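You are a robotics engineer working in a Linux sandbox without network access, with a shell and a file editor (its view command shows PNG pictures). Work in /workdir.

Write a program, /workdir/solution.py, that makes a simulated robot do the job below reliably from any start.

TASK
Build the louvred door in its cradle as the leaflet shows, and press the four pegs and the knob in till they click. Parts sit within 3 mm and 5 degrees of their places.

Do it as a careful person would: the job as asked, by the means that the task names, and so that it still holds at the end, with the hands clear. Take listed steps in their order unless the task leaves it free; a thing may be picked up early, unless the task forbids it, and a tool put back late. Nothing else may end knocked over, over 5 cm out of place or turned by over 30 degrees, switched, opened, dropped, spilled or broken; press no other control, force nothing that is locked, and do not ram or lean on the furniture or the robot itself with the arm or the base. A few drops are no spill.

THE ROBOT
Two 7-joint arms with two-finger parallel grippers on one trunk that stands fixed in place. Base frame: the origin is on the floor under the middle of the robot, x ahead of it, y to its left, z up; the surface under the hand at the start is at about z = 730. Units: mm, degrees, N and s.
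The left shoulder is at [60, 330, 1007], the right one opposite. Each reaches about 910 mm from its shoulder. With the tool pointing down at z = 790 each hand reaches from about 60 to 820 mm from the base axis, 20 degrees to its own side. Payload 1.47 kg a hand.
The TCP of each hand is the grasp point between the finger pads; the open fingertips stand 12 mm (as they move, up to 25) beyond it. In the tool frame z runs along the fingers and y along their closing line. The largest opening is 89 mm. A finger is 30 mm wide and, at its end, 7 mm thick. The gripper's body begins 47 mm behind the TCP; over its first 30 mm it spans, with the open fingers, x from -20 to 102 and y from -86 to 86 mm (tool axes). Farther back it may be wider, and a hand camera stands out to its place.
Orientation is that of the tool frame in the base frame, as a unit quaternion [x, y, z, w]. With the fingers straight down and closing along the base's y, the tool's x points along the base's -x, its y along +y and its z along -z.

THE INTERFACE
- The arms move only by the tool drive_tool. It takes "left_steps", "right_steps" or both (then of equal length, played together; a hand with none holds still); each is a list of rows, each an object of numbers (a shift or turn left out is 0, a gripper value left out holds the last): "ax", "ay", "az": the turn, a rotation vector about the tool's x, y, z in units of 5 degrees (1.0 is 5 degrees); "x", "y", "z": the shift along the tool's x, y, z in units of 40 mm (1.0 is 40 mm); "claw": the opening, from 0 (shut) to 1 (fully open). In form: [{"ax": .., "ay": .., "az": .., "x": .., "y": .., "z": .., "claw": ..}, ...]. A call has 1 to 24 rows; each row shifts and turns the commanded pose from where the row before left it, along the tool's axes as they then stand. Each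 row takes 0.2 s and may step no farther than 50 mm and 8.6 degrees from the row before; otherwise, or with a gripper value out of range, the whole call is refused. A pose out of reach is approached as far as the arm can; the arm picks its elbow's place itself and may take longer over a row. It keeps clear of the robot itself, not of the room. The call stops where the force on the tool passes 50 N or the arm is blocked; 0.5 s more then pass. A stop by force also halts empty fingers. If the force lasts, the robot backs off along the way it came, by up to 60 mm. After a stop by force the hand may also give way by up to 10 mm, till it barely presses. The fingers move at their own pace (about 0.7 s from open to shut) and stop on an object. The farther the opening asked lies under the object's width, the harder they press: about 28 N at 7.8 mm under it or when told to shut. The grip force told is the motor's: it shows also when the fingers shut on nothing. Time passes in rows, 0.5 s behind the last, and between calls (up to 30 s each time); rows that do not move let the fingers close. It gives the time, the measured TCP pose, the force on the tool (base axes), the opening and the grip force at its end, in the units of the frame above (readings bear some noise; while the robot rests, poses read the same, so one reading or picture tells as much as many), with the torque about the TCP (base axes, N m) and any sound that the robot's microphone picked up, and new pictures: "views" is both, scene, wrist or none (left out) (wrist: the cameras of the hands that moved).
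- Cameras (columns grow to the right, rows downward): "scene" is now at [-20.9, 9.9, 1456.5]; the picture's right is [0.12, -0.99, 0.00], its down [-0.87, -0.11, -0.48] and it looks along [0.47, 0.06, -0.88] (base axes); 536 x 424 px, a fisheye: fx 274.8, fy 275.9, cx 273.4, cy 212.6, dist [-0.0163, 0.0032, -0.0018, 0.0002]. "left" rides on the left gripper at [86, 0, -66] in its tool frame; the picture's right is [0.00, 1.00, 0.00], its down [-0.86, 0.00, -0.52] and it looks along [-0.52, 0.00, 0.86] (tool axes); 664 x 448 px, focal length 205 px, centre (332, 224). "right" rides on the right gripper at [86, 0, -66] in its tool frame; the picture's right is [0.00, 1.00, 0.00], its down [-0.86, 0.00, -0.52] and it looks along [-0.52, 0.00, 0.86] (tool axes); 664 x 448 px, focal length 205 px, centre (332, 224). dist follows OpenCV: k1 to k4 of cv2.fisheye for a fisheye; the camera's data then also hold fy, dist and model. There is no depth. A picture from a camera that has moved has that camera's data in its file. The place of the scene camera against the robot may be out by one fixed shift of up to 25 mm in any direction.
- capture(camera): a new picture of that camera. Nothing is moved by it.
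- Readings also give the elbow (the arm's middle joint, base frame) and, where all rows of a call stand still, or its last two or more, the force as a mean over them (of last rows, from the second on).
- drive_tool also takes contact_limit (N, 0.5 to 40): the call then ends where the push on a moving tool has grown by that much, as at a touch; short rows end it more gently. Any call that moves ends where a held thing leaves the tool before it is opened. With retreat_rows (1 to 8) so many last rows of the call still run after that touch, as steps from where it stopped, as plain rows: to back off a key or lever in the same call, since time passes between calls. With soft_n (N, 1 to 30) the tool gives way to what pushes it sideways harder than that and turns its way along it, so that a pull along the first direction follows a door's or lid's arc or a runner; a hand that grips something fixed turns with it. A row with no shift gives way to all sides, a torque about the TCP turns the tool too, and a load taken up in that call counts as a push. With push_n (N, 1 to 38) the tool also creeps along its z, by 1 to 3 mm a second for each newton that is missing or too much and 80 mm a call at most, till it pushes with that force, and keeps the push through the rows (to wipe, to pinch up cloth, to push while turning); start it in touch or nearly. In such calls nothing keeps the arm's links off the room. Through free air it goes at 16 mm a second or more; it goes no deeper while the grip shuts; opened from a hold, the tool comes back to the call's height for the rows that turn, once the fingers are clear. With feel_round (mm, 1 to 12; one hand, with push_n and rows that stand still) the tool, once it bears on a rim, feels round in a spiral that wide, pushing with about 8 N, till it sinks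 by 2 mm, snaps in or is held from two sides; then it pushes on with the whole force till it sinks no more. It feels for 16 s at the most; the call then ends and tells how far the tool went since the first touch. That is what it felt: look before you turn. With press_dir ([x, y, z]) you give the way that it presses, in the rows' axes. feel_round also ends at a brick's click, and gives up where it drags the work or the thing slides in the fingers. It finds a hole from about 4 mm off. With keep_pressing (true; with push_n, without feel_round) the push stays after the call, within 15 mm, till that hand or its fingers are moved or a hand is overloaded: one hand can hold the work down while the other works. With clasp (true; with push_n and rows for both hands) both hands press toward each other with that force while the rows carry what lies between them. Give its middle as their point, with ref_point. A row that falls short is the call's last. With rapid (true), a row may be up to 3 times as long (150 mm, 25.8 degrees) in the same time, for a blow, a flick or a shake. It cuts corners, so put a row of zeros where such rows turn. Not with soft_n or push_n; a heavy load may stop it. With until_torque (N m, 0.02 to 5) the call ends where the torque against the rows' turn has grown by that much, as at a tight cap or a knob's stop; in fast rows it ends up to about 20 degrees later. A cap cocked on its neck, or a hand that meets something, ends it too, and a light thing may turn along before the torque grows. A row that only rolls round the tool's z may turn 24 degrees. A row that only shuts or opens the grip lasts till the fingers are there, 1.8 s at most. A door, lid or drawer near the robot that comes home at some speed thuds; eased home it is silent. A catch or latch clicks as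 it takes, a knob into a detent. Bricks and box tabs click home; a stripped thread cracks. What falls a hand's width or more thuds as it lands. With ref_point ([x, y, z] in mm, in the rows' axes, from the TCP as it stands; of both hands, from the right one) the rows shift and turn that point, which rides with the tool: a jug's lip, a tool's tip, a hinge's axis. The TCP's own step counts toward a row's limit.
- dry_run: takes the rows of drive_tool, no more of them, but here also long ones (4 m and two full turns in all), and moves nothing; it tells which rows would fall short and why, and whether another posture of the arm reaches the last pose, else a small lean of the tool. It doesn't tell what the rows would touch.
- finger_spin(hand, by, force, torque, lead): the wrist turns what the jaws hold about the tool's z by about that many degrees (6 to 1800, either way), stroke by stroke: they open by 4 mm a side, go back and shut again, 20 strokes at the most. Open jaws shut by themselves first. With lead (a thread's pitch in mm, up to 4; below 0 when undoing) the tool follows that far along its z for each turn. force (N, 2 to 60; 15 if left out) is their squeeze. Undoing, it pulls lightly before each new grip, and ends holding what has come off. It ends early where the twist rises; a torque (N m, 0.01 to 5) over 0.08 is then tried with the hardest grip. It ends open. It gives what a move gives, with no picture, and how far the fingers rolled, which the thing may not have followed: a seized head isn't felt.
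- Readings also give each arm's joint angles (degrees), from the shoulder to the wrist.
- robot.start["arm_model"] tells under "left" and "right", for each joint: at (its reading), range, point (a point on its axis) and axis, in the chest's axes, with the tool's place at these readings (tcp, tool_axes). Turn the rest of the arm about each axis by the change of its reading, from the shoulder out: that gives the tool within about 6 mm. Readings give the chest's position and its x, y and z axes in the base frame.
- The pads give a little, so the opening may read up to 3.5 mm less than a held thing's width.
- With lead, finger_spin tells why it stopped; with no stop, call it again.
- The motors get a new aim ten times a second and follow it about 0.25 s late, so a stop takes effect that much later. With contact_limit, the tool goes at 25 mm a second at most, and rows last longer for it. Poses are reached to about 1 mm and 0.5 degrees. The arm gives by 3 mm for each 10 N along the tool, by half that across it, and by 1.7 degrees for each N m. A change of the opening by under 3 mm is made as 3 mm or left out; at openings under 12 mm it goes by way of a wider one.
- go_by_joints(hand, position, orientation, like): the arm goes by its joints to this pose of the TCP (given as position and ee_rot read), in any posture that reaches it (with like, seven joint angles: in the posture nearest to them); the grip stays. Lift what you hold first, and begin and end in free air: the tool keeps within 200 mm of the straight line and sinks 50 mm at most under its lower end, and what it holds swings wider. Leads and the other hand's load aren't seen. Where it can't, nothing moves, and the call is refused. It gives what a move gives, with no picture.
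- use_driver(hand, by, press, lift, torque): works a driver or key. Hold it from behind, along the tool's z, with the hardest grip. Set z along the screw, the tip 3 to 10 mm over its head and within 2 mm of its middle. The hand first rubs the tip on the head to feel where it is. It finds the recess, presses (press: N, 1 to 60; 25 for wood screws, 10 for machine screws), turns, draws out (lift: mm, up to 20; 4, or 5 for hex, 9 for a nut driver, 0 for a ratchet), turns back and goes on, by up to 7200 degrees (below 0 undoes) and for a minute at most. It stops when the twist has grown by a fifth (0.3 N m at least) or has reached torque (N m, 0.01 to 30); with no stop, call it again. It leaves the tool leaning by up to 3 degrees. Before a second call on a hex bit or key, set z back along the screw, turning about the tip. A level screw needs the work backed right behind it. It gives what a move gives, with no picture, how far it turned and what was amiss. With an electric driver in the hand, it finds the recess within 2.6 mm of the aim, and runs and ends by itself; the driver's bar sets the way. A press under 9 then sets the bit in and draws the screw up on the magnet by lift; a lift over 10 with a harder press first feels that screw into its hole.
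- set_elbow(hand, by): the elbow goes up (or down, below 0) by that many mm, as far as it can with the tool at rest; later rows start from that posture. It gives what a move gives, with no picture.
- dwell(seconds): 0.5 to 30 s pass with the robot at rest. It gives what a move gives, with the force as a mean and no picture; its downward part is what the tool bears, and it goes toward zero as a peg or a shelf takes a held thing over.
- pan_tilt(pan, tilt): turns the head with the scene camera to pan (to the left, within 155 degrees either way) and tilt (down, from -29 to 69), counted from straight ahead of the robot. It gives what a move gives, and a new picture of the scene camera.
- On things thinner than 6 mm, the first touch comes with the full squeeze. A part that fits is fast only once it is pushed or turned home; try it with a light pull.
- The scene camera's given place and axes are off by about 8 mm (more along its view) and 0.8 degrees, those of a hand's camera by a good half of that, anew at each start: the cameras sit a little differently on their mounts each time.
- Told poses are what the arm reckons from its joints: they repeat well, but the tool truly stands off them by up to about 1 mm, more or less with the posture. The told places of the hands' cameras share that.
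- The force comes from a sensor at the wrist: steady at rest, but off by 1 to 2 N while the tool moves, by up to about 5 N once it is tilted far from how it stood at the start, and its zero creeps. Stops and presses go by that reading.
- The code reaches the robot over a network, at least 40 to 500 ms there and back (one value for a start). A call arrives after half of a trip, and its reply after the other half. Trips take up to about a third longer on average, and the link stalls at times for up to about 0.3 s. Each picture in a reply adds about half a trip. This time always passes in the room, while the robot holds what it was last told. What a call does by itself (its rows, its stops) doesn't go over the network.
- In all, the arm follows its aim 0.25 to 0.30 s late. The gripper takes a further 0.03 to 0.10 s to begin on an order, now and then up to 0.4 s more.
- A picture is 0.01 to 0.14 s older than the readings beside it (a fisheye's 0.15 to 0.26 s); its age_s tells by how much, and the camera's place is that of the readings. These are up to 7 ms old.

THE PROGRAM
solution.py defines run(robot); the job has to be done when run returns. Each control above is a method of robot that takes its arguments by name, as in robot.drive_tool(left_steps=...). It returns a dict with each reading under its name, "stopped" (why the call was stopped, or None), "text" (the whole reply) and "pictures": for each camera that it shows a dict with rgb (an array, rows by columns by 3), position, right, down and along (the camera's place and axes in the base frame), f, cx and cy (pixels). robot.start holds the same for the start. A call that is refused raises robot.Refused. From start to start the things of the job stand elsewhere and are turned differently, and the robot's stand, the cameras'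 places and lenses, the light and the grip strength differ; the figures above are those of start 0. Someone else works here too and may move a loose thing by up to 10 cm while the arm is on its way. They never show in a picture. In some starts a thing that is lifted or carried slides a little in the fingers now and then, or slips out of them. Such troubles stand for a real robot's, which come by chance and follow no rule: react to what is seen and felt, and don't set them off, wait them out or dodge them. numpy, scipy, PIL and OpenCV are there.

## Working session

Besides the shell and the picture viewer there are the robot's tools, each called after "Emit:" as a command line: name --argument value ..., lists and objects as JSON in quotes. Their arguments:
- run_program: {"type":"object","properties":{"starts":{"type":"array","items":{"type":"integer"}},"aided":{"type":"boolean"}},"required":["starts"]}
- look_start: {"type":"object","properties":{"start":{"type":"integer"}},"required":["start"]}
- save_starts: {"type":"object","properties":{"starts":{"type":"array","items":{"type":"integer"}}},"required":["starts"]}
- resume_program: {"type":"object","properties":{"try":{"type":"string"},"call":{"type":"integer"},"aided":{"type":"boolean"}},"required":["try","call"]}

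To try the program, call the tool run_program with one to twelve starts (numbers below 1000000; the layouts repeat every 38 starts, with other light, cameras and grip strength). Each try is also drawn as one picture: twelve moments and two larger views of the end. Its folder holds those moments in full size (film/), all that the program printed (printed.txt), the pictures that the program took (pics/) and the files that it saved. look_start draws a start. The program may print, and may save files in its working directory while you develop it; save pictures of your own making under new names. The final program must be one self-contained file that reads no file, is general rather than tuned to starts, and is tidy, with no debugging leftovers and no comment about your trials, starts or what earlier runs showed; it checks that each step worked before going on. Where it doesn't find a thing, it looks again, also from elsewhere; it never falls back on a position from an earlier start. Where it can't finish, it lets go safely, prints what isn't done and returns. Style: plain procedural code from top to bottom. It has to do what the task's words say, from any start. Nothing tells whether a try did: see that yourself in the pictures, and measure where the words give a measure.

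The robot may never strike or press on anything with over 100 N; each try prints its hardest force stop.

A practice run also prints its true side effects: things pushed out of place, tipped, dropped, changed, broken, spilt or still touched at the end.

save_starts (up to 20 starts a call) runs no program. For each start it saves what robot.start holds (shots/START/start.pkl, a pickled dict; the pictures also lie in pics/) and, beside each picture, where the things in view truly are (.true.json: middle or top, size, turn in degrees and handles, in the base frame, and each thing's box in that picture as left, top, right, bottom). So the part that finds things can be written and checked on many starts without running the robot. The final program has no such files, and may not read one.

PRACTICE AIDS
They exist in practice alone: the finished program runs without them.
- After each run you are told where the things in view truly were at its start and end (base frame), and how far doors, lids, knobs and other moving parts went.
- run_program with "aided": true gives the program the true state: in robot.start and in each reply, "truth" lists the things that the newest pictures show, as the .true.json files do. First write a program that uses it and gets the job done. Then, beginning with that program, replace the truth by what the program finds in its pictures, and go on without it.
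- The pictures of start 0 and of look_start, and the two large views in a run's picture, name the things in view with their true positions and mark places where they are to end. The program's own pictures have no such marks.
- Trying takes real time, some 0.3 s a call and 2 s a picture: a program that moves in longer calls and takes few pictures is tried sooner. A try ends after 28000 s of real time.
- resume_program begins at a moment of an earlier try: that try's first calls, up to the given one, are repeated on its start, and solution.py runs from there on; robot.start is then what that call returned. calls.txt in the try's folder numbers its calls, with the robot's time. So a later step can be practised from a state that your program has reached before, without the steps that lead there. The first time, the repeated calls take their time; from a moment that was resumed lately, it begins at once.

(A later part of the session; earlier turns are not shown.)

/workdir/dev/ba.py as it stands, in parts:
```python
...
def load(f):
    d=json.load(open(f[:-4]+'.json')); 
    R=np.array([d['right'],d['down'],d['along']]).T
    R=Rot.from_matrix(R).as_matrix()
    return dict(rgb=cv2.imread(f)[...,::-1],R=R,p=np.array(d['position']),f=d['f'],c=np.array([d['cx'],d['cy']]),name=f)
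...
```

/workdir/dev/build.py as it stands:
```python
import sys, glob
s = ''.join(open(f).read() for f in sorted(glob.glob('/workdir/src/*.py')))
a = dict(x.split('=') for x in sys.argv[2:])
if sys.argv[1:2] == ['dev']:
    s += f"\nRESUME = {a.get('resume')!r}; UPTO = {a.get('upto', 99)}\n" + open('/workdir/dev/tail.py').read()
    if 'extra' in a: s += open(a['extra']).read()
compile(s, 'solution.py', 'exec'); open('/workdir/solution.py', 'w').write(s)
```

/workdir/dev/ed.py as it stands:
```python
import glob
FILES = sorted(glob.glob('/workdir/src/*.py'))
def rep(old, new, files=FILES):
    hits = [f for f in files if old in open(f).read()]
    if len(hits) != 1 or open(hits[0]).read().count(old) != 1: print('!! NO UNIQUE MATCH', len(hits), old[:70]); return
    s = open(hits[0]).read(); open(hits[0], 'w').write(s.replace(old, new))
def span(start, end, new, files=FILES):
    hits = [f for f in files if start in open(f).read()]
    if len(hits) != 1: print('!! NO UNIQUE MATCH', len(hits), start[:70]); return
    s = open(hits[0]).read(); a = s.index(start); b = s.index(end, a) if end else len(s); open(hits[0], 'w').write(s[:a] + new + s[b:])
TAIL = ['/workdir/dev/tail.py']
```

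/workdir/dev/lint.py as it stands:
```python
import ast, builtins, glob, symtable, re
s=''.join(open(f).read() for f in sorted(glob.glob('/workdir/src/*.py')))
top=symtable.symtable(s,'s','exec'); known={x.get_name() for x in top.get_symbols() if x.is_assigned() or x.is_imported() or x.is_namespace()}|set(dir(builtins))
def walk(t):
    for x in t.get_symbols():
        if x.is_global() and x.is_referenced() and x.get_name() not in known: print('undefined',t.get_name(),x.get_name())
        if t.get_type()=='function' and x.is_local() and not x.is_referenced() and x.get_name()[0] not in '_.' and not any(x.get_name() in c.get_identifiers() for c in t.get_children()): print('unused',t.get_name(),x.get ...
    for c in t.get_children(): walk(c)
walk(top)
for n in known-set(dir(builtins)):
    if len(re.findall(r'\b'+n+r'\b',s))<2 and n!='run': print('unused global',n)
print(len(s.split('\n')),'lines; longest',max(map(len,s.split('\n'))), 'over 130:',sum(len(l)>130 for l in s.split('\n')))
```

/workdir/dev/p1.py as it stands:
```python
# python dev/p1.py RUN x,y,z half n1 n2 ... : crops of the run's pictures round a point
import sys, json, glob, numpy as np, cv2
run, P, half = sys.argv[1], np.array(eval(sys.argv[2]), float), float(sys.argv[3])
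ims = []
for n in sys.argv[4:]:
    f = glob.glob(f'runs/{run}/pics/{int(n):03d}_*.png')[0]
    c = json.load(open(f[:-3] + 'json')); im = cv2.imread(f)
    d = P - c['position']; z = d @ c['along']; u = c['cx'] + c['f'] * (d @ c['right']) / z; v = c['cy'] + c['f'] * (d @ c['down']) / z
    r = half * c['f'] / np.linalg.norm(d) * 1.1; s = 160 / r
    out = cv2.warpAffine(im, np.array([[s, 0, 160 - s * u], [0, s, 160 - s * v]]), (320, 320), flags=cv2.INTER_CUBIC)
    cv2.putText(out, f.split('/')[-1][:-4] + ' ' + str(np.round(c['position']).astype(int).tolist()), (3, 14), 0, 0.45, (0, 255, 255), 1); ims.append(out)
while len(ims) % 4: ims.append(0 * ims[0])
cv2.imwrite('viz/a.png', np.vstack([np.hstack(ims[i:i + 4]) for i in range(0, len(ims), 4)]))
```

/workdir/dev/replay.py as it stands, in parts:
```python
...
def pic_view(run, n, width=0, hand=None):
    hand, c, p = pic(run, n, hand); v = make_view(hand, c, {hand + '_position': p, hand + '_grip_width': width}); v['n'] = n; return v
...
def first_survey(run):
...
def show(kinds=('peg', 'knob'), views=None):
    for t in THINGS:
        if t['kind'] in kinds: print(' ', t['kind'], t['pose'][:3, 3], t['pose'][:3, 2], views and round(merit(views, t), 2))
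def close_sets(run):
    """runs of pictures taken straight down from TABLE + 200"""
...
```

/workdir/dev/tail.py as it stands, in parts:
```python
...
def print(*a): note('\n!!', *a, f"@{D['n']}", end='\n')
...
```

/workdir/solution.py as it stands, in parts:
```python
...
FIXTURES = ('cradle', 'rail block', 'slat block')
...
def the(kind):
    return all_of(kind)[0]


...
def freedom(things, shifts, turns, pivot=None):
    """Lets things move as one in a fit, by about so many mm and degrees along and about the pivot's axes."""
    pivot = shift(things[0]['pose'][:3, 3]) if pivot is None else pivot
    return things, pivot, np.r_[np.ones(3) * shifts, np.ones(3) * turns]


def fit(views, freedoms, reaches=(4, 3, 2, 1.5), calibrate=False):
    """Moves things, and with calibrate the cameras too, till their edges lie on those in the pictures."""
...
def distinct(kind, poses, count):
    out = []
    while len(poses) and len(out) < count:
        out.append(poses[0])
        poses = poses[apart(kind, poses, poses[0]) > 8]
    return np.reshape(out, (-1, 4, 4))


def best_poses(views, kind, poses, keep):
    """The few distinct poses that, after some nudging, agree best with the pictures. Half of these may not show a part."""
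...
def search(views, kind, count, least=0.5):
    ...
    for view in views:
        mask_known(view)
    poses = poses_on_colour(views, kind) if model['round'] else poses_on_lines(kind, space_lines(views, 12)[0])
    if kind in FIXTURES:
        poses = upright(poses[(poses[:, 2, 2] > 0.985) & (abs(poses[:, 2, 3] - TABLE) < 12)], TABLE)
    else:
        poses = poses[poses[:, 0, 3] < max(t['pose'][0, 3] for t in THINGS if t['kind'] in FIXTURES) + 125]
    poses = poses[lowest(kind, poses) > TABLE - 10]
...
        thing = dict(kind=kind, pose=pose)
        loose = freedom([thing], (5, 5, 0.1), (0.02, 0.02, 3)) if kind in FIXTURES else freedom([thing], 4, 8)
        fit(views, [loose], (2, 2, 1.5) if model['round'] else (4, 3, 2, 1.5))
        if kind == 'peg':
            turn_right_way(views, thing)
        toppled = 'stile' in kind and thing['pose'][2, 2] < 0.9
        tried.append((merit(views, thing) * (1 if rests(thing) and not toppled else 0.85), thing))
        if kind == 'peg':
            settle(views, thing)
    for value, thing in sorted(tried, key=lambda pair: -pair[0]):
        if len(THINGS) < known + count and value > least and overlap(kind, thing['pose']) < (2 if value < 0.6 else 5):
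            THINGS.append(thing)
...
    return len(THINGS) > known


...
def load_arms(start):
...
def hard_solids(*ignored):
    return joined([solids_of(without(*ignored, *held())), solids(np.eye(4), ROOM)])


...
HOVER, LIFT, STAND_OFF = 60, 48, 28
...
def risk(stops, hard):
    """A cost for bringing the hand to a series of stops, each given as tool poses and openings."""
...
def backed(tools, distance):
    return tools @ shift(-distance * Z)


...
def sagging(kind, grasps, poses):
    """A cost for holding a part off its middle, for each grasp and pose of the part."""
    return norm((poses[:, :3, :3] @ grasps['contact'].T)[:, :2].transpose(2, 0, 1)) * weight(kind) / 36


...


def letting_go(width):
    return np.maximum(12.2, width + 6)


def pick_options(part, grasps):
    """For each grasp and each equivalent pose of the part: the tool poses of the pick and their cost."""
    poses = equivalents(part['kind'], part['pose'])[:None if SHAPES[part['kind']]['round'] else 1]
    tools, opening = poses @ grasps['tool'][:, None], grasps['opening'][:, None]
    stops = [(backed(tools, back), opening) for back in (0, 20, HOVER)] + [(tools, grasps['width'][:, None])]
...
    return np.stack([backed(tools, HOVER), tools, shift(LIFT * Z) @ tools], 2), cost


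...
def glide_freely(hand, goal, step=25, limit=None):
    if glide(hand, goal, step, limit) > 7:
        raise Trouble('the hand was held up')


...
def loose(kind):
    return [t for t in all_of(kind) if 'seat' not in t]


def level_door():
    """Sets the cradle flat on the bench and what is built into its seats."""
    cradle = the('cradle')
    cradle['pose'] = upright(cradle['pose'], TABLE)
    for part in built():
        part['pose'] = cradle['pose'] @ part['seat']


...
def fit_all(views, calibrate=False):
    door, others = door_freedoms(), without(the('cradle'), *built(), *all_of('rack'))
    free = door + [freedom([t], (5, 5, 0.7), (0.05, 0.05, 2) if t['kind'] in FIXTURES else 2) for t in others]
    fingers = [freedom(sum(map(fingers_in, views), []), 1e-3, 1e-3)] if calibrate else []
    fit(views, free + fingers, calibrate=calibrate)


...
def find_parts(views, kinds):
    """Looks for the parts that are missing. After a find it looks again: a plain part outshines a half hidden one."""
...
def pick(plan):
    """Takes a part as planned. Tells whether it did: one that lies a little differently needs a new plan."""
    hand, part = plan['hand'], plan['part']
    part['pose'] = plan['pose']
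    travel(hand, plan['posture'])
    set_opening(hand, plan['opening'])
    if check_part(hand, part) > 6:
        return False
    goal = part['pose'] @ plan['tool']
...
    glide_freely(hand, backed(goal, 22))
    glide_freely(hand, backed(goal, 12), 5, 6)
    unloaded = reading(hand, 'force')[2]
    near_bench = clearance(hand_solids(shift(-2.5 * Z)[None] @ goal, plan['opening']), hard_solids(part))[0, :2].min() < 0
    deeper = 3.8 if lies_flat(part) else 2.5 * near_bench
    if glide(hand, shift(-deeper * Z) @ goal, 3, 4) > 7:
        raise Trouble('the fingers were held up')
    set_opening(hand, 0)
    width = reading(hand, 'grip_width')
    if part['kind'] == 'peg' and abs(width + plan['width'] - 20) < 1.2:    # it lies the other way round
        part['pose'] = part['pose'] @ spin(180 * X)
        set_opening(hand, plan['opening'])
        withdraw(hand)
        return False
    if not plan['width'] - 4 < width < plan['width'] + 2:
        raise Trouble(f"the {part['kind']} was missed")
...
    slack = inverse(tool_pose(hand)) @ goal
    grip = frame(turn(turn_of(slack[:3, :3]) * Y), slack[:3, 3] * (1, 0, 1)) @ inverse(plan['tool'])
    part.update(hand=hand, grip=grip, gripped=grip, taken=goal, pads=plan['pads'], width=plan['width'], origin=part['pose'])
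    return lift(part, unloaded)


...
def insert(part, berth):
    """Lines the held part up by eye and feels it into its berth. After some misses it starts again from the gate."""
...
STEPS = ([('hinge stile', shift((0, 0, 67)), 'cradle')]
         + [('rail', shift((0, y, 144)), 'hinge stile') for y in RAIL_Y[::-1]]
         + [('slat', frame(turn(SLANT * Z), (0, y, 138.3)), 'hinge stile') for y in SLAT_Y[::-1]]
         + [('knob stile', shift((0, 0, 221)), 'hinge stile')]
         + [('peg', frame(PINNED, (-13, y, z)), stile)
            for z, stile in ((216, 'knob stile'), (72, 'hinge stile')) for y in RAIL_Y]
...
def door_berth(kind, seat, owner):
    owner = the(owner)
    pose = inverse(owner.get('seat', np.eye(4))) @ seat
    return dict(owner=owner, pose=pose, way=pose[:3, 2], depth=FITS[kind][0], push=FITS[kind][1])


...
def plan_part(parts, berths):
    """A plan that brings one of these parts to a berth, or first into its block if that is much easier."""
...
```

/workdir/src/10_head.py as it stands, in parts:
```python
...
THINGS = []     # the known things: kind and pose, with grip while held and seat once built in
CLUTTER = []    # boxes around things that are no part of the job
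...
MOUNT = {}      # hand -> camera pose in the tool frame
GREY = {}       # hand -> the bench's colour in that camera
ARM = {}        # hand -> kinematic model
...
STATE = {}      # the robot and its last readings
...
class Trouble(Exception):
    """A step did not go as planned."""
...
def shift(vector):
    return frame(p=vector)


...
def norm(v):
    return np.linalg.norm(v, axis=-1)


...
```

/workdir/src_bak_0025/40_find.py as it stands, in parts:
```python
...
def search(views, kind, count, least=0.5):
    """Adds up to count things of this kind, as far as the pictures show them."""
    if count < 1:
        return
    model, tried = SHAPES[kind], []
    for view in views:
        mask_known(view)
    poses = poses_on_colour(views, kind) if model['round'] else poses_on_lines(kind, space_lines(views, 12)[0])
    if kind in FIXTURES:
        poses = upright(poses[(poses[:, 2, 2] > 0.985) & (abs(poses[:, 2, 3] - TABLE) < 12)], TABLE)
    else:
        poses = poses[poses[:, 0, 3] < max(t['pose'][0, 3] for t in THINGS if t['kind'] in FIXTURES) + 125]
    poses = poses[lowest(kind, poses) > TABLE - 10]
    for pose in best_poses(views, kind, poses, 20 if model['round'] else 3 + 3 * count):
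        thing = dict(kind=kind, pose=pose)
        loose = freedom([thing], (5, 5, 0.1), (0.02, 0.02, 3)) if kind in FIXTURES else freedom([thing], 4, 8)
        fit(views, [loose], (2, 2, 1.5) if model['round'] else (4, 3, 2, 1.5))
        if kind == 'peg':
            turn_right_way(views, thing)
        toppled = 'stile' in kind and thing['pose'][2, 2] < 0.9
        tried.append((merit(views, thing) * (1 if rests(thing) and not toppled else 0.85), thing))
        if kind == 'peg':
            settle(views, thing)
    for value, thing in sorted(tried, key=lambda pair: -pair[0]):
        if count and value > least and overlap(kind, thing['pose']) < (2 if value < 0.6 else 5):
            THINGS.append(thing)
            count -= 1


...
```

```bash
cd /workdir && sed -n 1,30p src/10_head.py && cat > /tmp/e.py <<'EOF'
exec(open('dev/ed.py').read())
rep('''MOUNT = {}      # hand -> camera pose in the tool frame
''', '''FOUND = []      # the things that searches have turned up so far, the latest first
IN_VAIN = []    # the tool poses of the grips that have failed since the last one that held
MOUNT = {}      # hand -> camera pose in the tool frame
''')
rep('''    for pose in best_poses(views, kind, poses, 20 if model['round'] else 3 + 3 * count):
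''', '''    earlier = distinct(kind, np.array([t['pose'] for t in FOUND if t['kind'] == kind]), 6 * model['round'])
    for pose in [*best_poses(views, kind, poses, 20 if model['round'] else 3 + 3 * count), *earlier]:
''')
rep('''            THINGS.append(thing)
    return len(THINGS) > known
''', '''            THINGS.append(thing)
            FOUND.insert(0, dict(thing))
    return len(THINGS) > known
''')
rep('''    cost = risk(stops, hard_solids(part)) + sagging(part['kind'], grasps, poses)
    return np.stack([backed(tools, HOVER), tools, shift(LIFT * Z) @ tools], 2), cost
''', '''    cost = risk(stops, hard_solids(part)) + sagging(part['kind'], grasps, poses) + repeating(tools)
    return np.stack([backed(tools, HOVER), tools, shift(LIFT * Z) @ tools], 2), cost
''')
rep('''def letting_go(width):
''', '''def repeating(tools):
    """A cost for gripping much as was tried in vain: something unseen may stand in the way."""
    offsets = [norm((tools - failed)[..., :3, :] @ (0, 0, -20, 1)) for failed in IN_VAIN]
    return sum(8 * np.exp(-(offset / 12) ** 2) * (tools[..., 1] @ failed[:, 1]) ** 2
               for offset, failed in zip(offsets, IN_VAIN))


def letting_go(width):
''')
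rep('''    goal = part['pose'] @ plan['tool']
    glide_freely(hand, backed(goal, 22))
''', '''    goal = part['pose'] @ plan['tool']
    IN_VAIN.append(goal)
    glide_freely(hand, backed(goal, 22))
''')
rep('''        raise Trouble(f"the {part['kind']} was missed")
''', '''        raise Trouble(f"the {part['kind']} was missed")
    IN_VAIN.clear()
''')
EOF
python /tmp/e.py; python dev/build.py; python dev/lint.py | grep -v unused; grep -n -A2 "^def norm\|^def apply" solution.py
cat > /tmp/a.py <<'EOF'
exec(open('dev/replay.py').read())
run = '049_start387'
T, M, G = pickle.load(open(f'/tmp/{run}.pkl', 'rb')); THINGS[:] = T; MOUNT.update(M); GREY.update(G)
st = pickle.load(open('shots/7/start.pkl', 'rb')); load_arms(st); STATE.update(readings=st, working='right')
for ns in close_sets(run):
    THINGS[:] = [t for t in THINGS if t['kind'] in FIXTURES]
    vs = [pic_view(run, n) for n in ns[:6]]
    for fixture in FIXTURES[1:]: fit(vs, [freedom([the(fixture)], (8, 8, 0.1), (0.02, 0.02, 5))], (12, 8, 5, 3))
    fit_all(vs); t = time.time(); find_parts(vs, ('knob', 'peg')); print('close', ns[0], round(time.time() - t), 's'); show(('peg',), vs)
    if ns[0] == 832: keep = [dict(t) for t in THINGS]
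THINGS[:] = keep
for kind, seat, owner in STEPS[:13]: THINGS.append(dict(kind=kind, seat=seat, home=True, pose=np.eye(4)))
level_door(); berths = [door_berth(*STEPS[15])]
for hide in (False, True):
    if hide: THINGS[:] = [t for t in THINGS if not (t['kind'] == 'peg' and t['pose'][2, 2] > 0.9)]
    IN_VAIN.clear()
    for k in range(4 if hide else 1):
        p = plan_part(sorted(loose('peg'), key=lambda t: t['pose'][:3, 3] @ (0.2, -1, -3)), berths); g = p['pose'] @ p['tool']
        print('hide', hide, p['hand'], round(p['cost'], 1), 'staged' in p, p['pose'][:3, 3], 'tool', g[:3, 3], g[:3, 2], g[:3, 1]); IN_VAIN.append(g)
EOF
python /tmp/a.py
```

```text
"""Builds the louvred door in its cradle: hinge stile, rails, slats, knob stile, four pegs, knob.

The hand cameras find every part by fitting edge models to their pictures. Grasps and arm paths are
searched against a box model of the bench, and each part is looked at again once it is let go.
Lengths are mm, angles degrees, poses 4 x 4 matrices in the base frame.
"""
import itertools
from contextlib import suppress

import cv2
import numpy as np
from scipy.sparse.csgraph import dijkstra
from scipy.spatial import cKDTree
from scipy.spatial.transform import Rotation

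HANDS = ('left', 'right')
TABLE = 730.0
BENCH = np.array([[150., -620, 722], [900, 700, 1050]])     # the space in which parts are looked for
X, Y, Z = np.eye(3)

THINGS = []     # the known things: kind and pose, with grip while held and seat once built in
CLUTTER = []    # boxes around things that are no part of the job
MOUNT = {}      # hand -> camera pose in the tool frame
GREY = {}       # hand -> the bench's colour in that camera
ARM = {}        # hand -> kinematic model
GRASPS = {}     # kind of part -> the ways to hold it
STATE = {}      # the robot and its last readings
RANDOM = np.random.default_rng(0)


2174 lines; longest 125 over 130: 0
72:def apply(T, points):
73-    return points @ np.swapaxes(T[..., :3, :3], -1, -2) + T[..., None, :3, 3]
74-
--
76:def norm(v):
77-    return np.linalg.norm(v, axis=-1)
78-
close 582 3 s
  peg [ 492.01 -194.96  759.41] [-0.    0.01  1.  ] 0.6
  peg [387.69 -79.9  736.  ] [ 0.89 -0.45  0.  ] 0.64
  peg [ 378.62 -245.1   736.  ] [0.34 0.94 0.  ] 0.52
  peg [ 489.77 -125.54  760.14] [-0.  0.  1.] 0.38
close 708 5 s
  peg [ 393.22 -152.68  766.  ] [1.   0.01 0.  ] 0.47
  peg [ 489.11 -125.1   759.07] [-0.  0.  1.] 0.55
  peg [ 378.24 -245.89  732.45] [ 0.13  0.92 -0.36] 0.51
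close 832 5 s
  peg [ 473.6  -160.91  766.  ] [0. 1. 0.] 0.5
  peg [ 490.31 -125.47  758.78] [ 0. -0.  1.] 0.55
close 891 5 s
  peg [ 473.67 -160.91  766.  ] [0.01 1.   0.  ] 0.46
  peg [ 490.34 -125.29  758.72] [ 0. -0.  1.] 0.31
close 950 4 s
  peg [ 473.94 -160.95  766.  ] [0.01 1.   0.  ] 0.5
  peg [ 489.12 -125.34  759.14] [ 0.25 -0.02  0.97] 0.58
close 1010 4 s
  peg [ 473.67 -160.88  766.  ] [0. 1. 0.] 0.48
  peg [ 489.78 -125.72  759.43] [0.37 0.03 0.93] 0.61
hide False right 10.1 False [ 490.31 -125.47  758.78] tool [ 489.74 -134.2   793.43] [ 0.05  0.71 -0.71] [ 1.   -0.07 -0.  ]
hide True right 12.1 False [ 473.6  -160.91  766.  ] tool [ 473.7  -133.41  786.22] [ 0.  0. -1.] [ 1. -0.  0.]
hide True right 16.3 False [ 473.6  -160.91  766.  ] tool [ 473.69 -133.73  782.65] [-0.   -0.97 -0.26] [-1.  0. -0.]
hide True right 20.2 False [ 473.6  -160.91  766.  ] tool [ 473.7  -133.41  786.22] [ 0.  0. -1.] [ 1. -0.  0.]
hide True right 7.9 True [ 473.6  -160.91  766.  ] tool [ 473.62 -156.61  786.22] [ 0.  0. -1.] [ 1. -0.  0.]
```

```bash
cd /workdir && cat > /tmp/e.py <<'EOF'
exec(open('dev/ed.py').read())
span('''    offsets = [norm((tools - failed)''', '''

def letting_go''', '''    cost = 0
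    for failed in IN_VAIN:
        offset = norm((tools - failed) @ (0, 0, -20, 1))
        cost += 12 * np.exp(-(offset / 12) ** 2) * (tools[..., 1] @ failed[:, 1]) ** 2
    return cost
''')
EOF
python /tmp/e.py; python dev/build.py; python dev/lint.py | grep -v unused; grep -A9 "^def repeating" solution.py; python /tmp/a.py | grep hide; md5sum solution.py
```

```text
2176 lines; longest 125 over 130: 0
def repeating(tools):
    """A cost for gripping much as was tried in vain: something unseen may stand in the way."""
    cost = 0
    for failed in IN_VAIN:
        offset = norm((tools - failed) @ (0, 0, -20, 1))
        cost += 12 * np.exp(-(offset / 12) ** 2) * (tools[..., 1] @ failed[:, 1]) ** 2
    return cost


def letting_go(width):
hide False right 10.1 False [ 490.31 -125.47  758.78] tool [ 489.74 -134.2   793.43] [ 0.05  0.71 -0.71] [ 1.   -0.07 -0.  ]
hide True right 12.1 False [ 473.6  -160.91  766.  ] tool [ 473.7  -133.41  786.22] [ 0.  0. -1.] [ 1. -0.  0.]
hide True right 16.3 False [ 473.6  -160.91  766.  ] tool [ 473.69 -133.73  782.65] [-0.   -0.97 -0.26] [-1.  0. -0.]
hide True right 7.8 True [ 473.6  -160.91  766.  ] tool [ 473.62 -156.61  786.22] [ 0.  0. -1.] [ 1. -0.  0.]
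hide True right 9.3 True [ 473.6  -160.91  766.  ] tool [ 473.6  -160.91  784.97] [ 0.  0. -1.] [-0. -1. -0.]
60e8d795095a8fd45a2cc8526fb45da0  solution.py
```

Emit:
run_program --starts '[1000,1007,1018,1033,1021]' --aided false

```text
start 1000: the program ran to its end; ended at 1665 s after 870 calls; force stops 0; side effects: none; picture: runs/050_start1000/film.png
truly, at the start (base frame, mm): hinge stile middle [373.0, 247.0, 763.0], turned -96.0 degrees; knob stile middle [306.0, 255.0, 763.0], turned -96.0 degrees; tenoned rail middle [390.0, -20.0, 820.0], turned -90.0 degrees; tenoned rail middle [390.0, -100.0, 820.0], turned -90.0 degrees; louvre slat middle [475.0, 4.0, 808.0], turned -90.0 degrees; louvre slat middle [475.0, -56.0, 808.0], turned -90.0 degrees; louvre slat middle [475.0, -116.0, 808.0], turned -90.0 degrees; louvre slat middle [545.0, 4.0, 808.0], turned -90.0 degrees; louvre slat middle [545.0, -56.0, 808.0], turned -90.0 degrees; louvre slat middle [545.0, -116.0, 808.0], turned -90.0 degrees; louvre slat middle [615.0, 4.0, 808.0], turned -90.0 degrees; louvre slat middle [615.0, -56.0, 808.0], turned -90.0 degrees; louvre slat middle [615.0, -116.0, 808.0], turned -90.0 degrees; walnut peg middle [320.0, 16.0, 759.0], turned 90.0 degrees; walnut peg middle [274.0, -30.0, 736.0], turned -136.0 degrees; walnut peg middle [337.0, -181.0, 736.0], turned 3.0 degrees
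truly, at the end (base frame, mm): hinge stile middle [495.0, 260.0, 797.0], turned -90.0 degrees; knob stile middle [495.0, 260.0, 951.0], turned -90.0 degrees; tenoned rail middle [495.0, 410.0, 874.0], turned -90.0 degrees; tenoned rail middle [495.0, 110.0, 874.0], turned -90.0 degrees; louvre slat middle [495.0, 372.0, 868.0], turned -55.0 degrees; louvre slat middle [495.0, 288.0, 868.0], turned -55.0 degrees; louvre slat middle [495.0, 204.0, 868.0], turned -55.0 degrees; louvre slat middle [495.0, 344.0, 868.0], turned -55.0 degrees; louvre slat middle [495.0, 260.0, 868.0], turned -55.0 degrees; louvre slat middle [495.0, 176.0, 868.0], turned -55.0 degrees; louvre slat middle [495.0, 316.0, 868.0], turned -55.0 degrees; louvre slat middle [495.0, 232.0, 868.0], turned -55.0 degrees; louvre slat middle [495.0, 148.0, 868.0], turned 125.0 degrees; walnut peg middle [482.0, 110.0, 802.0], turned -90.0 degrees; walnut peg middle [482.0, 410.0, 802.0], turned 90.0 degrees; walnut peg middle [482.0, 410.0, 946.0], turned -90.0 degrees
peg: the peg would not go in
peg: the peg was missed
The door is built.

start 1007: the program ran to its end; ended at 1273 s after 805 calls; force stops 0; side effects: none; picture: runs/050_start1007/film.png
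truly, at the start (base frame, mm): hinge stile middle [427.0, 182.0, 763.0], turned -87.0 degrees; knob stile middle [359.0, 178.0, 763.0], turned -87.0 degrees; tenoned rail middle [504.0, -229.0, 810.0], turned -76.0 degrees; tenoned rail middle [407.0, -399.0, 750.0], turned 30.0 degrees; louvre slat middle [533.0, -142.0, 808.0], turned -89.0 degrees; louvre slat middle [538.0, -201.0, 809.0], turned -89.0 degrees; louvre slat middle [534.0, -262.0, 808.0], turned -89.0 degrees; louvre slat middle [603.0, -141.0, 808.0], turned -89.0 degrees; louvre slat middle [604.0, -201.0, 808.0], turned -89.0 degrees; louvre slat middle [605.0, -261.0, 808.0], turned -89.0 degrees; louvre slat middle [673.0, -140.0, 808.0], turned -89.0 degrees; louvre slat middle [674.0, -200.0, 808.0], turned -89.0 degrees; louvre slat middle [675.0, -260.0, 808.0], turned -89.0 degrees; walnut peg middle [476.0, -306.0, 736.0], turned -155.0 degrees; walnut peg middle [370.0, -172.0, 759.0], turned 90.0 degrees; walnut peg middle [377.0, -339.0, 736.0], turned -94.0 degrees
truly, at the end (base frame, mm): hinge stile middle [546.0, 107.0, 797.0], turned -90.0 degrees; knob stile middle [546.0, 107.0, 951.0], turned -90.0 degrees; tenoned rail middle [545.0, 257.0, 874.0], turned -90.0 degrees; tenoned rail middle [547.0, -43.0, 874.0], turned -90.0 degrees; louvre slat middle [545.0, 218.0, 868.0], turned -55.0 degrees; louvre slat middle [546.0, 134.0, 868.0], turned -55.0 degrees; louvre slat middle [546.0, 50.0, 868.0], turned -55.0 degrees; louvre slat middle [545.0, 190.0, 868.0], turned -55.0 degrees; louvre slat middle [546.0, 106.0, 868.0], turned -55.0 degrees; louvre slat middle [546.0, 22.0, 868.0], turned -55.0 degrees; louvre slat middle [545.0, 162.0, 868.0], turned -55.0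 degrees; louvre slat middle [546.0, 78.0, 868.0], turned -55.0 degrees; louvre slat middle [486.0, 20.0, 778.0], turned -110.0 degrees; walnut peg middle [534.0, -44.0, 802.0], turned -90.0 degrees; walnut peg middle [532.0, 256.0, 802.0], turned 91.0 degrees; walnut peg middle [532.0, 257.0, 946.0], turned 90.0 degrees
The door is built.

start 1018: the program ran to its end; ended at 1131 s after 638 calls; force stops 0; side effects: none; picture: runs/050_start1018/film.png
truly, at the start (base frame, mm): hinge stile middle [434.0, 331.0, 763.0], turned -101.0 degrees; knob stile middle [367.0, 344.0, 763.0], turned -101.0 degrees; tenoned rail middle [440.0, -20.0, 820.0], turned -90.0 degrees; tenoned rail middle [435.0, -263.0, 750.0], turned 146.0 degrees; louvre slat middle [538.0, -30.0, 808.0], turned -90.0 degrees; louvre slat middle [538.0, -90.0, 808.0], turned -90.0 degrees; louvre slat middle [538.0, -150.0, 808.0], turned -90.0 degrees; louvre slat middle [608.0, -30.0, 808.0], turned -90.0 degrees; louvre slat middle [608.0, -90.0, 808.0], turned -90.0 degrees; louvre slat middle [608.0, -150.0, 808.0], turned -90.0 degrees; louvre slat middle [678.0, -31.0, 808.0], turned -90.0 degrees; louvre slat middle [678.0, -91.0, 808.0], turned -90.0 degrees; louvre slat middle [678.0, -151.0, 808.0], turned -90.0 degrees; walnut peg middle [370.0, 16.0, 759.0], turned 90.0 degrees; walnut peg middle [480.0, -66.0, 736.0], turned -84.0 degrees; walnut peg middle [370.0, -60.0, 759.0], turned 90.0 degrees
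truly, at the end (base frame, mm): hinge stile middle [545.0, 260.0, 797.0], turned -90.0 degrees; knob stile middle [545.0, 261.0, 951.0], turned -90.0 degrees; tenoned rail middle [545.0, 410.0, 874.0], turned -90.0 degrees; tenoned rail middle [544.0, 110.0, 874.0], turned -90.0 degrees; louvre slat middle [545.0, 372.0, 868.0], turned -55.0 degrees; louvre slat middle [545.0, 288.0, 868.0], turned -55.0 degrees; louvre slat middle [544.0, 204.0, 868.0], turned -55.0 degrees; louvre slat middle [545.0, 344.0, 868.0], turned -55.0 degrees; louvre slat middle [545.0, 260.0, 868.0], turned -55.0 degrees; louvre slat middle [544.0, 176.0, 868.0], turned -55.0 degrees; louvre slat middle [545.0, 316.0, 868.0], turned 125.0 degrees; louvre slat middle [545.0, 232.0, 868.0], turned 125.0 degrees; louvre slat middle [544.0, 148.0, 868.0], turned -55.0 degrees; walnut peg middle [531.0, 110.0, 802.0], turned -90.0 degrees; walnut peg middle [533.0, 411.0, 946.0], turned 90.0 degrees; walnut peg middle [532.0, 410.0, 802.0], turned 90.0 degrees
The door is built.

start 1033: the program ran to its end; ended at 1675 s after 920 calls; force stops 0; side effects: none; picture: runs/050_start1033/film.png
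truly, at the start (base frame, mm): hinge stile middle [475.0, 148.0, 763.0], turned -81.0 degrees; knob stile middle [408.0, 137.0, 763.0], turned -81.0 degrees; tenoned rail middle [415.0, -124.0, 820.0], turned 0.0 degrees; tenoned rail middle [469.0, -267.0, 744.0], turned 81.0 degrees; louvre slat middle [580.0, -105.0, 808.0], turned -90.0 degrees; louvre slat middle [580.0, -165.0, 808.0], turned -90.0 degrees; louvre slat middle [580.0, -225.0, 808.0], turned -90.0 degrees; louvre slat middle [650.0, -105.0, 808.0], turned -90.0 degrees; louvre slat middle [650.0, -165.0, 808.0], turned -90.0 degrees; louvre slat middle [650.0, -225.0, 808.0], turned -90.0 degrees; louvre slat middle [720.0, -105.0, 808.0], turned -90.0 degrees; louvre slat middle [720.0, -165.0, 808.0], turned -90.0 degrees; louvre slat middle [720.0, -225.0, 808.0], turned -90.0 degrees; walnut peg middle [388.0, -79.0, 736.0], turned 153.0 degrees; walnut peg middle [381.0, -244.0, 736.0], turned -106.0 degrees; walnut peg middle [490.0, -125.0, 759.0], turned 86.0 degrees
truly, at the end (base frame, mm): hinge stile middle [595.0, 160.0, 797.0], turned -90.0 degrees; knob stile middle [595.0, 160.0, 951.0], turned -90.0 degrees; tenoned rail middle [595.0, 310.0, 874.0], turned 90.0 degrees; tenoned rail middle [596.0, 10.0, 874.0], turned -90.0 degrees; louvre slat middle [595.0, 272.0, 868.0], turned 125.0 degrees; louvre slat middle [595.0, 216.0, 868.0], turned -55.0 degrees; louvre slat middle [595.0, 160.0, 868.0], turned -55.0 degrees; louvre slat middle [595.0, 244.0, 868.0], turned -55.0 degrees; louvre slat middle [595.0, 188.0, 868.0], turned -55.0 degrees; louvre slat middle [595.0, 48.0, 868.0], turned -55.0 degrees; louvre slat middle [595.0, 132.0, 868.0], turned -55.0 degrees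; louvre slat middle [595.0, 104.0, 868.0], turned -55.0 degrees; louvre slat middle [595.0, 76.0, 868.0], turned -55.0 degrees; walnut peg middle [582.0, 10.0, 802.0], turned -91.0 degrees; walnut peg middle [582.0, 310.0, 802.0], turned 90.0 degrees; walnut peg middle [582.0, 310.0, 946.0], turned 87.0 degrees
slat: the slat slipped out
slat: the slat slipped out
The door is built.

start 1021: the program ran to its end; ended at 1380 s after 730 calls; force stops 0; side effects: none; picture: runs/050_start1021/film.png
truly, at the start (base frame, mm): hinge stile middle [372.0, 273.0, 763.0], turned -95.0 degrees; knob stile middle [304.0, 280.0, 763.0], turned -95.0 degrees; tenoned rail middle [390.0, -20.0, 820.0], turned -90.0 degrees; tenoned rail middle [390.0, -100.0, 820.0], turned -90.0 degrees; louvre slat middle [492.0, -10.0, 808.0], turned -91.0 degrees; louvre slat middle [491.0, -70.0, 808.0], turned -91.0 degrees; louvre slat middle [491.0, -130.0, 808.0], turned -91.0 degrees; louvre slat middle [562.0, -10.0, 808.0], turned -91.0 degrees; louvre slat middle [561.0, -70.0, 808.0], turned -91.0 degrees; louvre slat middle [561.0, -130.0, 808.0], turned -91.0 degrees; louvre slat middle [632.0, -11.0, 808.0], turned -91.0 degrees; louvre slat middle [631.0, -71.0, 808.0], turned -91.0 degrees; louvre slat middle [631.0, -131.0, 808.0], turned -91.0 degrees; walnut peg middle [320.0, 16.0, 759.0], turned 90.0 degrees; walnut peg middle [426.0, -34.0, 736.0], turned -94.0 degrees; walnut peg middle [405.0, -172.0, 736.0], turned -25.0 degrees
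truly, at the end (base frame, mm): hinge stile middle [495.0, 260.0, 797.0], turned -90.0 degrees; knob stile middle [494.0, 260.0, 951.0], turned -90.0 degrees; tenoned rail middle [494.0, 410.0, 874.0], turned -90.0 degrees; tenoned rail middle [495.0, 110.0, 874.0], turned -90.0 degrees; louvre slat middle [495.0, 372.0, 868.0], turned -55.0 degrees; louvre slat middle [495.0, 288.0, 868.0], turned -55.0 degrees; louvre slat middle [495.0, 204.0, 868.0], turned -55.0 degrees; louvre slat middle [495.0, 344.0, 868.0], turned -55.0 degrees; louvre slat middle [495.0, 260.0, 868.0], turned -55.0 degrees; louvre slat middle [495.0, 176.0, 868.0], turned -55.0 degrees; louvre slat middle [495.0, 316.0, 868.0], turned -55.0 degrees; louvre slat middle [495.0, 232.0, 868.0], turned -55.0 degrees; louvre slat middle [495.0, 148.0, 868.0], turned -55.0 degrees; walnut peg middle [481.0, 410.0, 946.0], turned 91.0 degrees; walnut peg middle [482.0, 110.0, 802.0], turned 90.0 degrees; walnut peg middle [482.0, 410.0, 802.0], turned 90.0 degrees
The door is built.
```

View /workdir/runs/050_start1007/film.png

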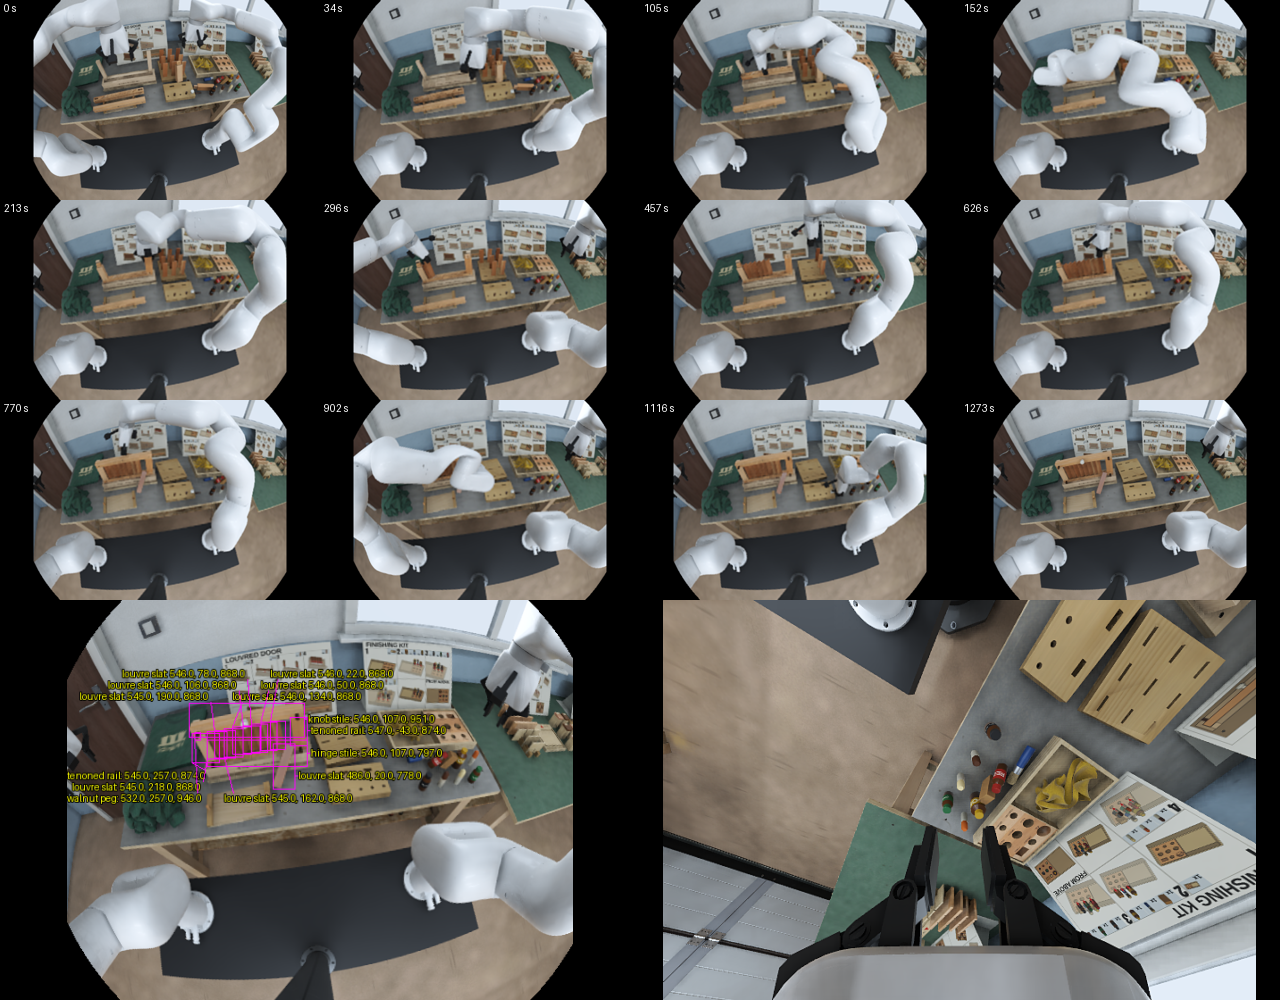

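```bash
cd /workdir && cat > /tmp/b.py <<'EOF'
import sys, glob, json, os
run = sys.argv[1]
fs = sorted(glob.glob(f'runs/{run}/pics/*_[lr]*.json'), key=lambda f: int(os.path.basename(f).split('_')[0]))
print(' '.join(f"{os.path.basename(f)[:-5].replace('_left','L').replace('_right','R')}{[round(x) for x in json.load(open(f))['position']]}".replace(' ', '') for f in fs if int(sys.argv[2]) <= int(os.path.basename(f).split('_')[0]) <= int(sys.argv[3])))
EOF
python /tmp/b.py 050_start1007 330 560
```

```text
332R[544,-186,1002] 335R[535,-191,1003] 338R[533,-188,1002] 350R[528,-192,1002] 360R[457,115,1047] 362R[481,114,1048] 364R[504,115,1047] 371R[502,114,1069] 375R[605,-188,1002] 378R[602,-182,1003] 389R[457,87,1047] 391R[480,86,1047] 393R[503,87,1048] 401R[505,86,1069] 405R[672,-203,1044] 408R[680,-186,1043] 420R[461,76,1092] 422R[482,66,1092] 424R[504,58,1093] 444R[461,76,1093] 446R[481,65,1093] 448R[502,57,1092] 479R[461,75,1093] 481R[482,67,1094] 484R[500,57,1093] 514R[461,75,1093] 516R[463,95,1059] 518R[545,0,1120] 539R[556,-14,1096] 543R[356,223,919] 551R[356,237,911] 554R[499,167,1102] 556R[522,167,1103] 558R[545,167,1102]
```

```bash
cd /workdir && python dev/p1.py 050_start1007 546,-6,850 130 401 420 424 444 448 479 484 514 516 518 539 554; awk '$1>=385 && $1<=520 {printf "%s:%s:%s ", $1, $2, substr($4,1,2)}' runs/050_start1007/calls.txt
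```

```text
385:591.0:dr 386:591.8:dr 387:593.7:dr 388:594.5:dr 389:595.3:dr 390:596.1:dr 391:597.9:dr 392:598.8:dr 393:599.6:dr 394:600.4:dr 395:602.2:dr 396:603.8:dr 397:605.9:dr 398:608.5:dr 399:609.3:dr 400:611.3:dr 401:612.1:dr 402:614.5:dr 403:615.4:dr 404:617.2:dr 405:620.0:dr 406:621.3:dr 407:622.9:dr 408:623.7:dr 409:625.6:dr 410:626.4:dr 411:627.3:dr 412:629.5:dr 413:630.4:dr 414:631.2:dr 415:632.0:dr 416:632.8:dr 417:635.0:dr 418:635.8:dr 419:636.7:dr 420:637.5:dr 421:638.4:dr 422:639.2:dr 423:640.0:dr 424:642.1:dr 425:642.9:dr 426:644.0:dr 427:644.8:dr 428:645.6:dr 429:647.8:dr 430:648.6:dr 431:649.8:dr 432:652.4:dr 433:653.2:dr 434:655.3:dr 435:656.1:dr 436:658.5:dr 437:659.3:dr 438:661.1:dr 439:664.0:dr 440:665.2:dr 441:666.8:dr 442:667.6:dr 443:668.4:dr 444:670.6:dr 445:671.4:dr 446:672.2:dr 447:674.4:dr 448:675.2:dr 449:676.1:dr 450:676.9:dr 451:678.8:dr 452:680.4:dr 453:681.2:dr 454:682.0:dr 455:682.9:dr 456:683.7:dr 457:684.5:dr 458:686.8:dr 459:687.6:dr 460:688.6:dr 461:689.4:dr 462:691.2:dr 463:692.0:dr 464:694.1:dr 465:696.7:dr 466:697.5:dr 467:699.5:dr 468:700.4:dr 469:703.9:dr 470:704.7:dr 471:706.6:dr 472:711.0:dr 473:712.2:dr 474:713.8:dr 475:714.7:dr 476:716.5:dr 477:717.3:dr 478:718.1:dr 479:719.0:dr 480:719.8:dr 481:720.6:dr 482:721.4:dr 483:723.6:dr 484:724.5:dr 485:725.7:dr 486:726.6:dr 487:728.8:dr 488:729.8:dr 489:731.5:dr 490:732.4:dr 491:734.4:go 492:736.1:go 493:737.1:dr 494:738.0:dr 495:739.1:dr 496:740.3:dr 497:741.9:dr 498:743.5:dr 499:744.5:dr 500:745.7:dr 501:747.1:dr 502:748.1:dr 503:749.8:go 504:751.1:go 505:751.9:dr 506:753.9:dr 507:754.7:dr 508:757.1:dr 509:758.0:dr 510:760.8:dr 511:761.6:dr 512:765.6:dr 513:767.5:dr 514:768.5:dr 515:770.3:dr 516:771.1:dr 517:772.3:dr 518:774.5:dr 519:777.0:go 520:778.0:dr 
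```

View /workdir/viz/a.png

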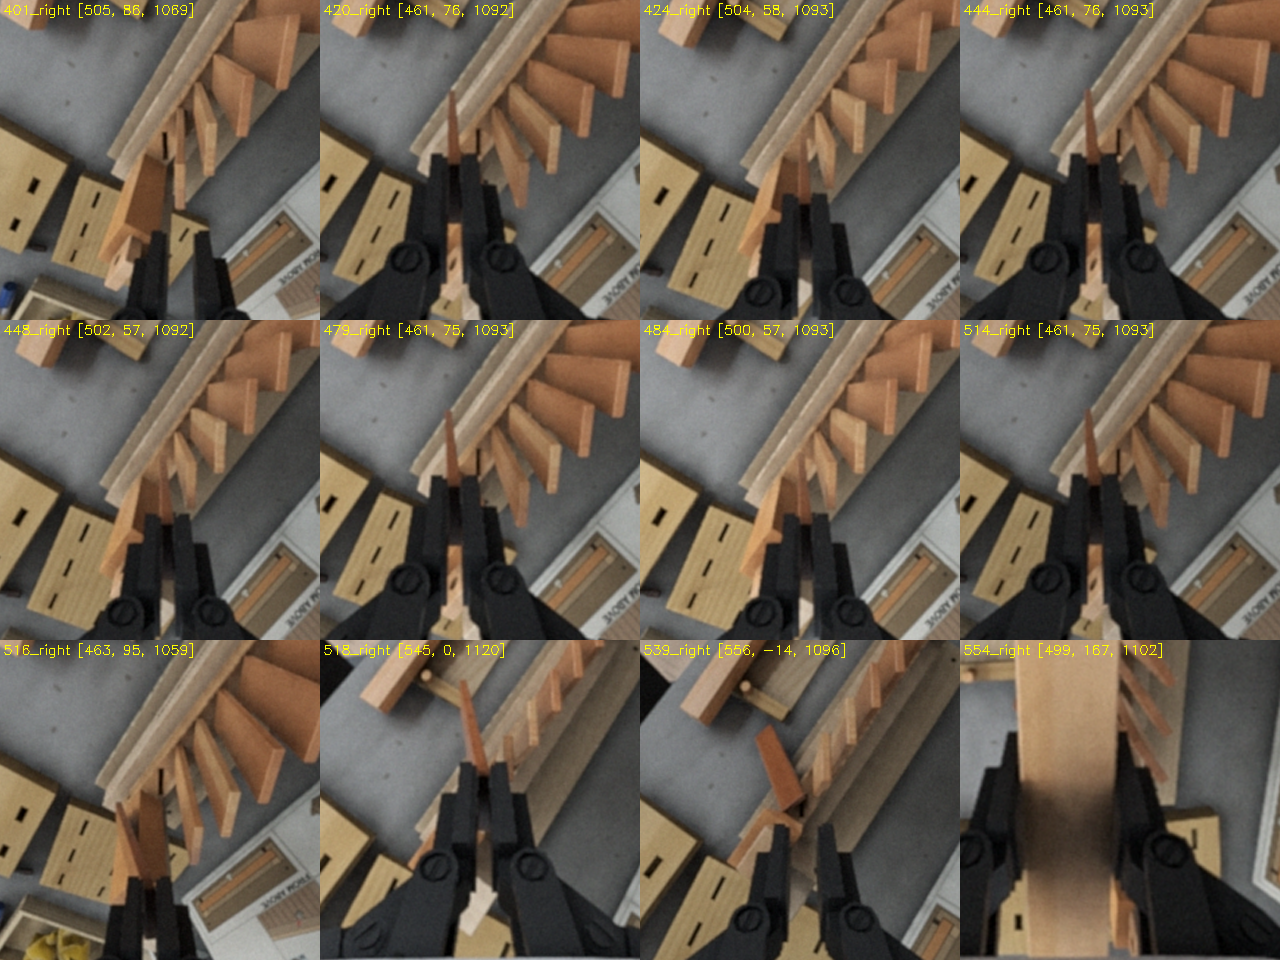

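```bash
cd /workdir && grep -n "^HOVER\|^LIFT\|^STAND_OFF\|^FITS" -A1 solution.py | cut -c1-200; cat > /tmp/c.py <<'EOF'
exec(open('dev/replay.py').read())
run = '050_start1007'
views = first_survey(run); pickle.dump((THINGS, MOUNT, GREY), open(f'/tmp/{run}.pkl', 'wb'))
print([(t['kind'], t['pose'][:3, 3].round().tolist()) for t in THINGS if t['kind'] in FIXTURES])
EOF
cat > /tmp/d.py <<'EOF'
exec(open('dev/replay.py').read())
run = '050_start1033'
views = first_survey(run); pickle.dump((THINGS, MOUNT, GREY), open(f'/tmp/{run}.pkl', 'wb'))
EOF
export OMP_NUM_THREADS=1 OPENBLAS_NUM_THREADS=1; python /tmp/d.py & python /tmp/c.py; wait; python /tmp/b.py 050_start1007 560 640; python /tmp/b.py 050_start1033 190 620
```

```text
1069:FITS = {'hinge stile': (11.3, 11.3, 7), 'knob stile': (24, 24, 4.5), 'rail': (24, 13, 6), 'slat': (18, 9, 6),
1070-        'peg': (22, 14, 4.5), 'knob': (10, 8, 4.5)}
1071:HOVER, LIFT, STAND_OFF = 60, 48, 28
1072-EASY, TIGHT, RASH = 12, 21, 45      # costs of plans: taken at once, better with more room made first, never taken
[('cradle', [546.0, 110.0, 732.0]), ('rail block', [405.0, -209.0, 731.0]), ('slat block', [604.0, -201.0, 731.0])]
566R[546,151,1106] 572L[302,316,1101] 575L[328,144,1102] 578L[452,149,1102] 581L[475,307,1102] 584L[410,120,1102] 587L[550,175,1102] 591R[308,-266,1100] 594R[276,-46,1100] 597R[492,-18,1101] 600R[498,-222,1100] 603R[410,-16,1100] 606R[584,-80,1100] 610R[301,-84,930] 612R[305,-210,930] 614R[314,-326,930] 616R[499,-320,930] 618R[507,-206,930] 621R[492,-100,930] 627L[362,-182,947] 635L[349,-206,943] 638L[306,-34,908] 640L[350,-34,909]
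192L[650,34,964] 203L[489,333,1018] 205L[510,332,1018] 207L[531,335,1018] 213L[514,359,1031] 217L[582,-56,989] 228L[497,293,1035] 230L[520,293,1036] 233L[540,293,1034] 243L[532,303,1060] 248L[651,-176,1050] 261L[311,313,1102] 264L[302,100,1102] 267L[448,117,1102] 270L[438,323,1102] 273L[458,97,1102] 277L[533,178,1102] 281R[279,-252,1100] 284R[262,-3,1100] 286R[477,-2,1100] 289R[489,-217,1100] 293R[418,-19,1100] 296R[535,-123,1100] 301L[650,-176,1051] 312L[575,154,1103] 314L[597,154,1103] 316L[619,152,1104] 323L[602,177,1117] 327L[581,-86,963] 338L[489,248,1016] 340L[510,249,1015] 342L[533,250,1017] 351L[515,276,1028] 356R[718,-58,1025] 365R[536,-42,1012] 368R[558,-43,1014] 370R[578,-43,1013] 381L[579,-163,1034] 392L[593,71,1081] 394L[616,69,1092] 396L[638,68,1093] 408L[631,79,1112] 413R[721,-120,1025] 422R[535,-44,1012] 424R[556,-44,1025] 426R[578,-42,1026] 439L[579,-162,1035] 449L[592,45,1082] 451L[614,44,1081] 453L[637,44,1082] 466L[627,56,1104] 470R[650,-139,1003] 480R[538,-61,989] 483R[558,-69,1002] 485R[579,-77,1002] 498L[578,-223,1034] 513L[279,326,1102] 516L[321,146,1102] 519L[450,129,1101] 522L[441,303,1101] 525L[433,116,1102] 528L[545,185,1101] 532R[264,-236,1100] 536R[310,-2,1100] 539R[450,-16,1100] 542R[490,-268,1100] 545R[409,-25,1100] 548R[560,-94,1100] 552R[718,-139,1004] 561R[548,-139,1021] 563R[562,-139,989] 565R[580,-137,989] 574L[580,-86,964] 585L[489,166,1016] 587L[511,165,1016] 589L[533,167,1016] 599L[514,191,1028] 603L[622,-128,915] 615L[450,-244,988] 617L[470,-235,987] 619L[492,-226,988]
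```

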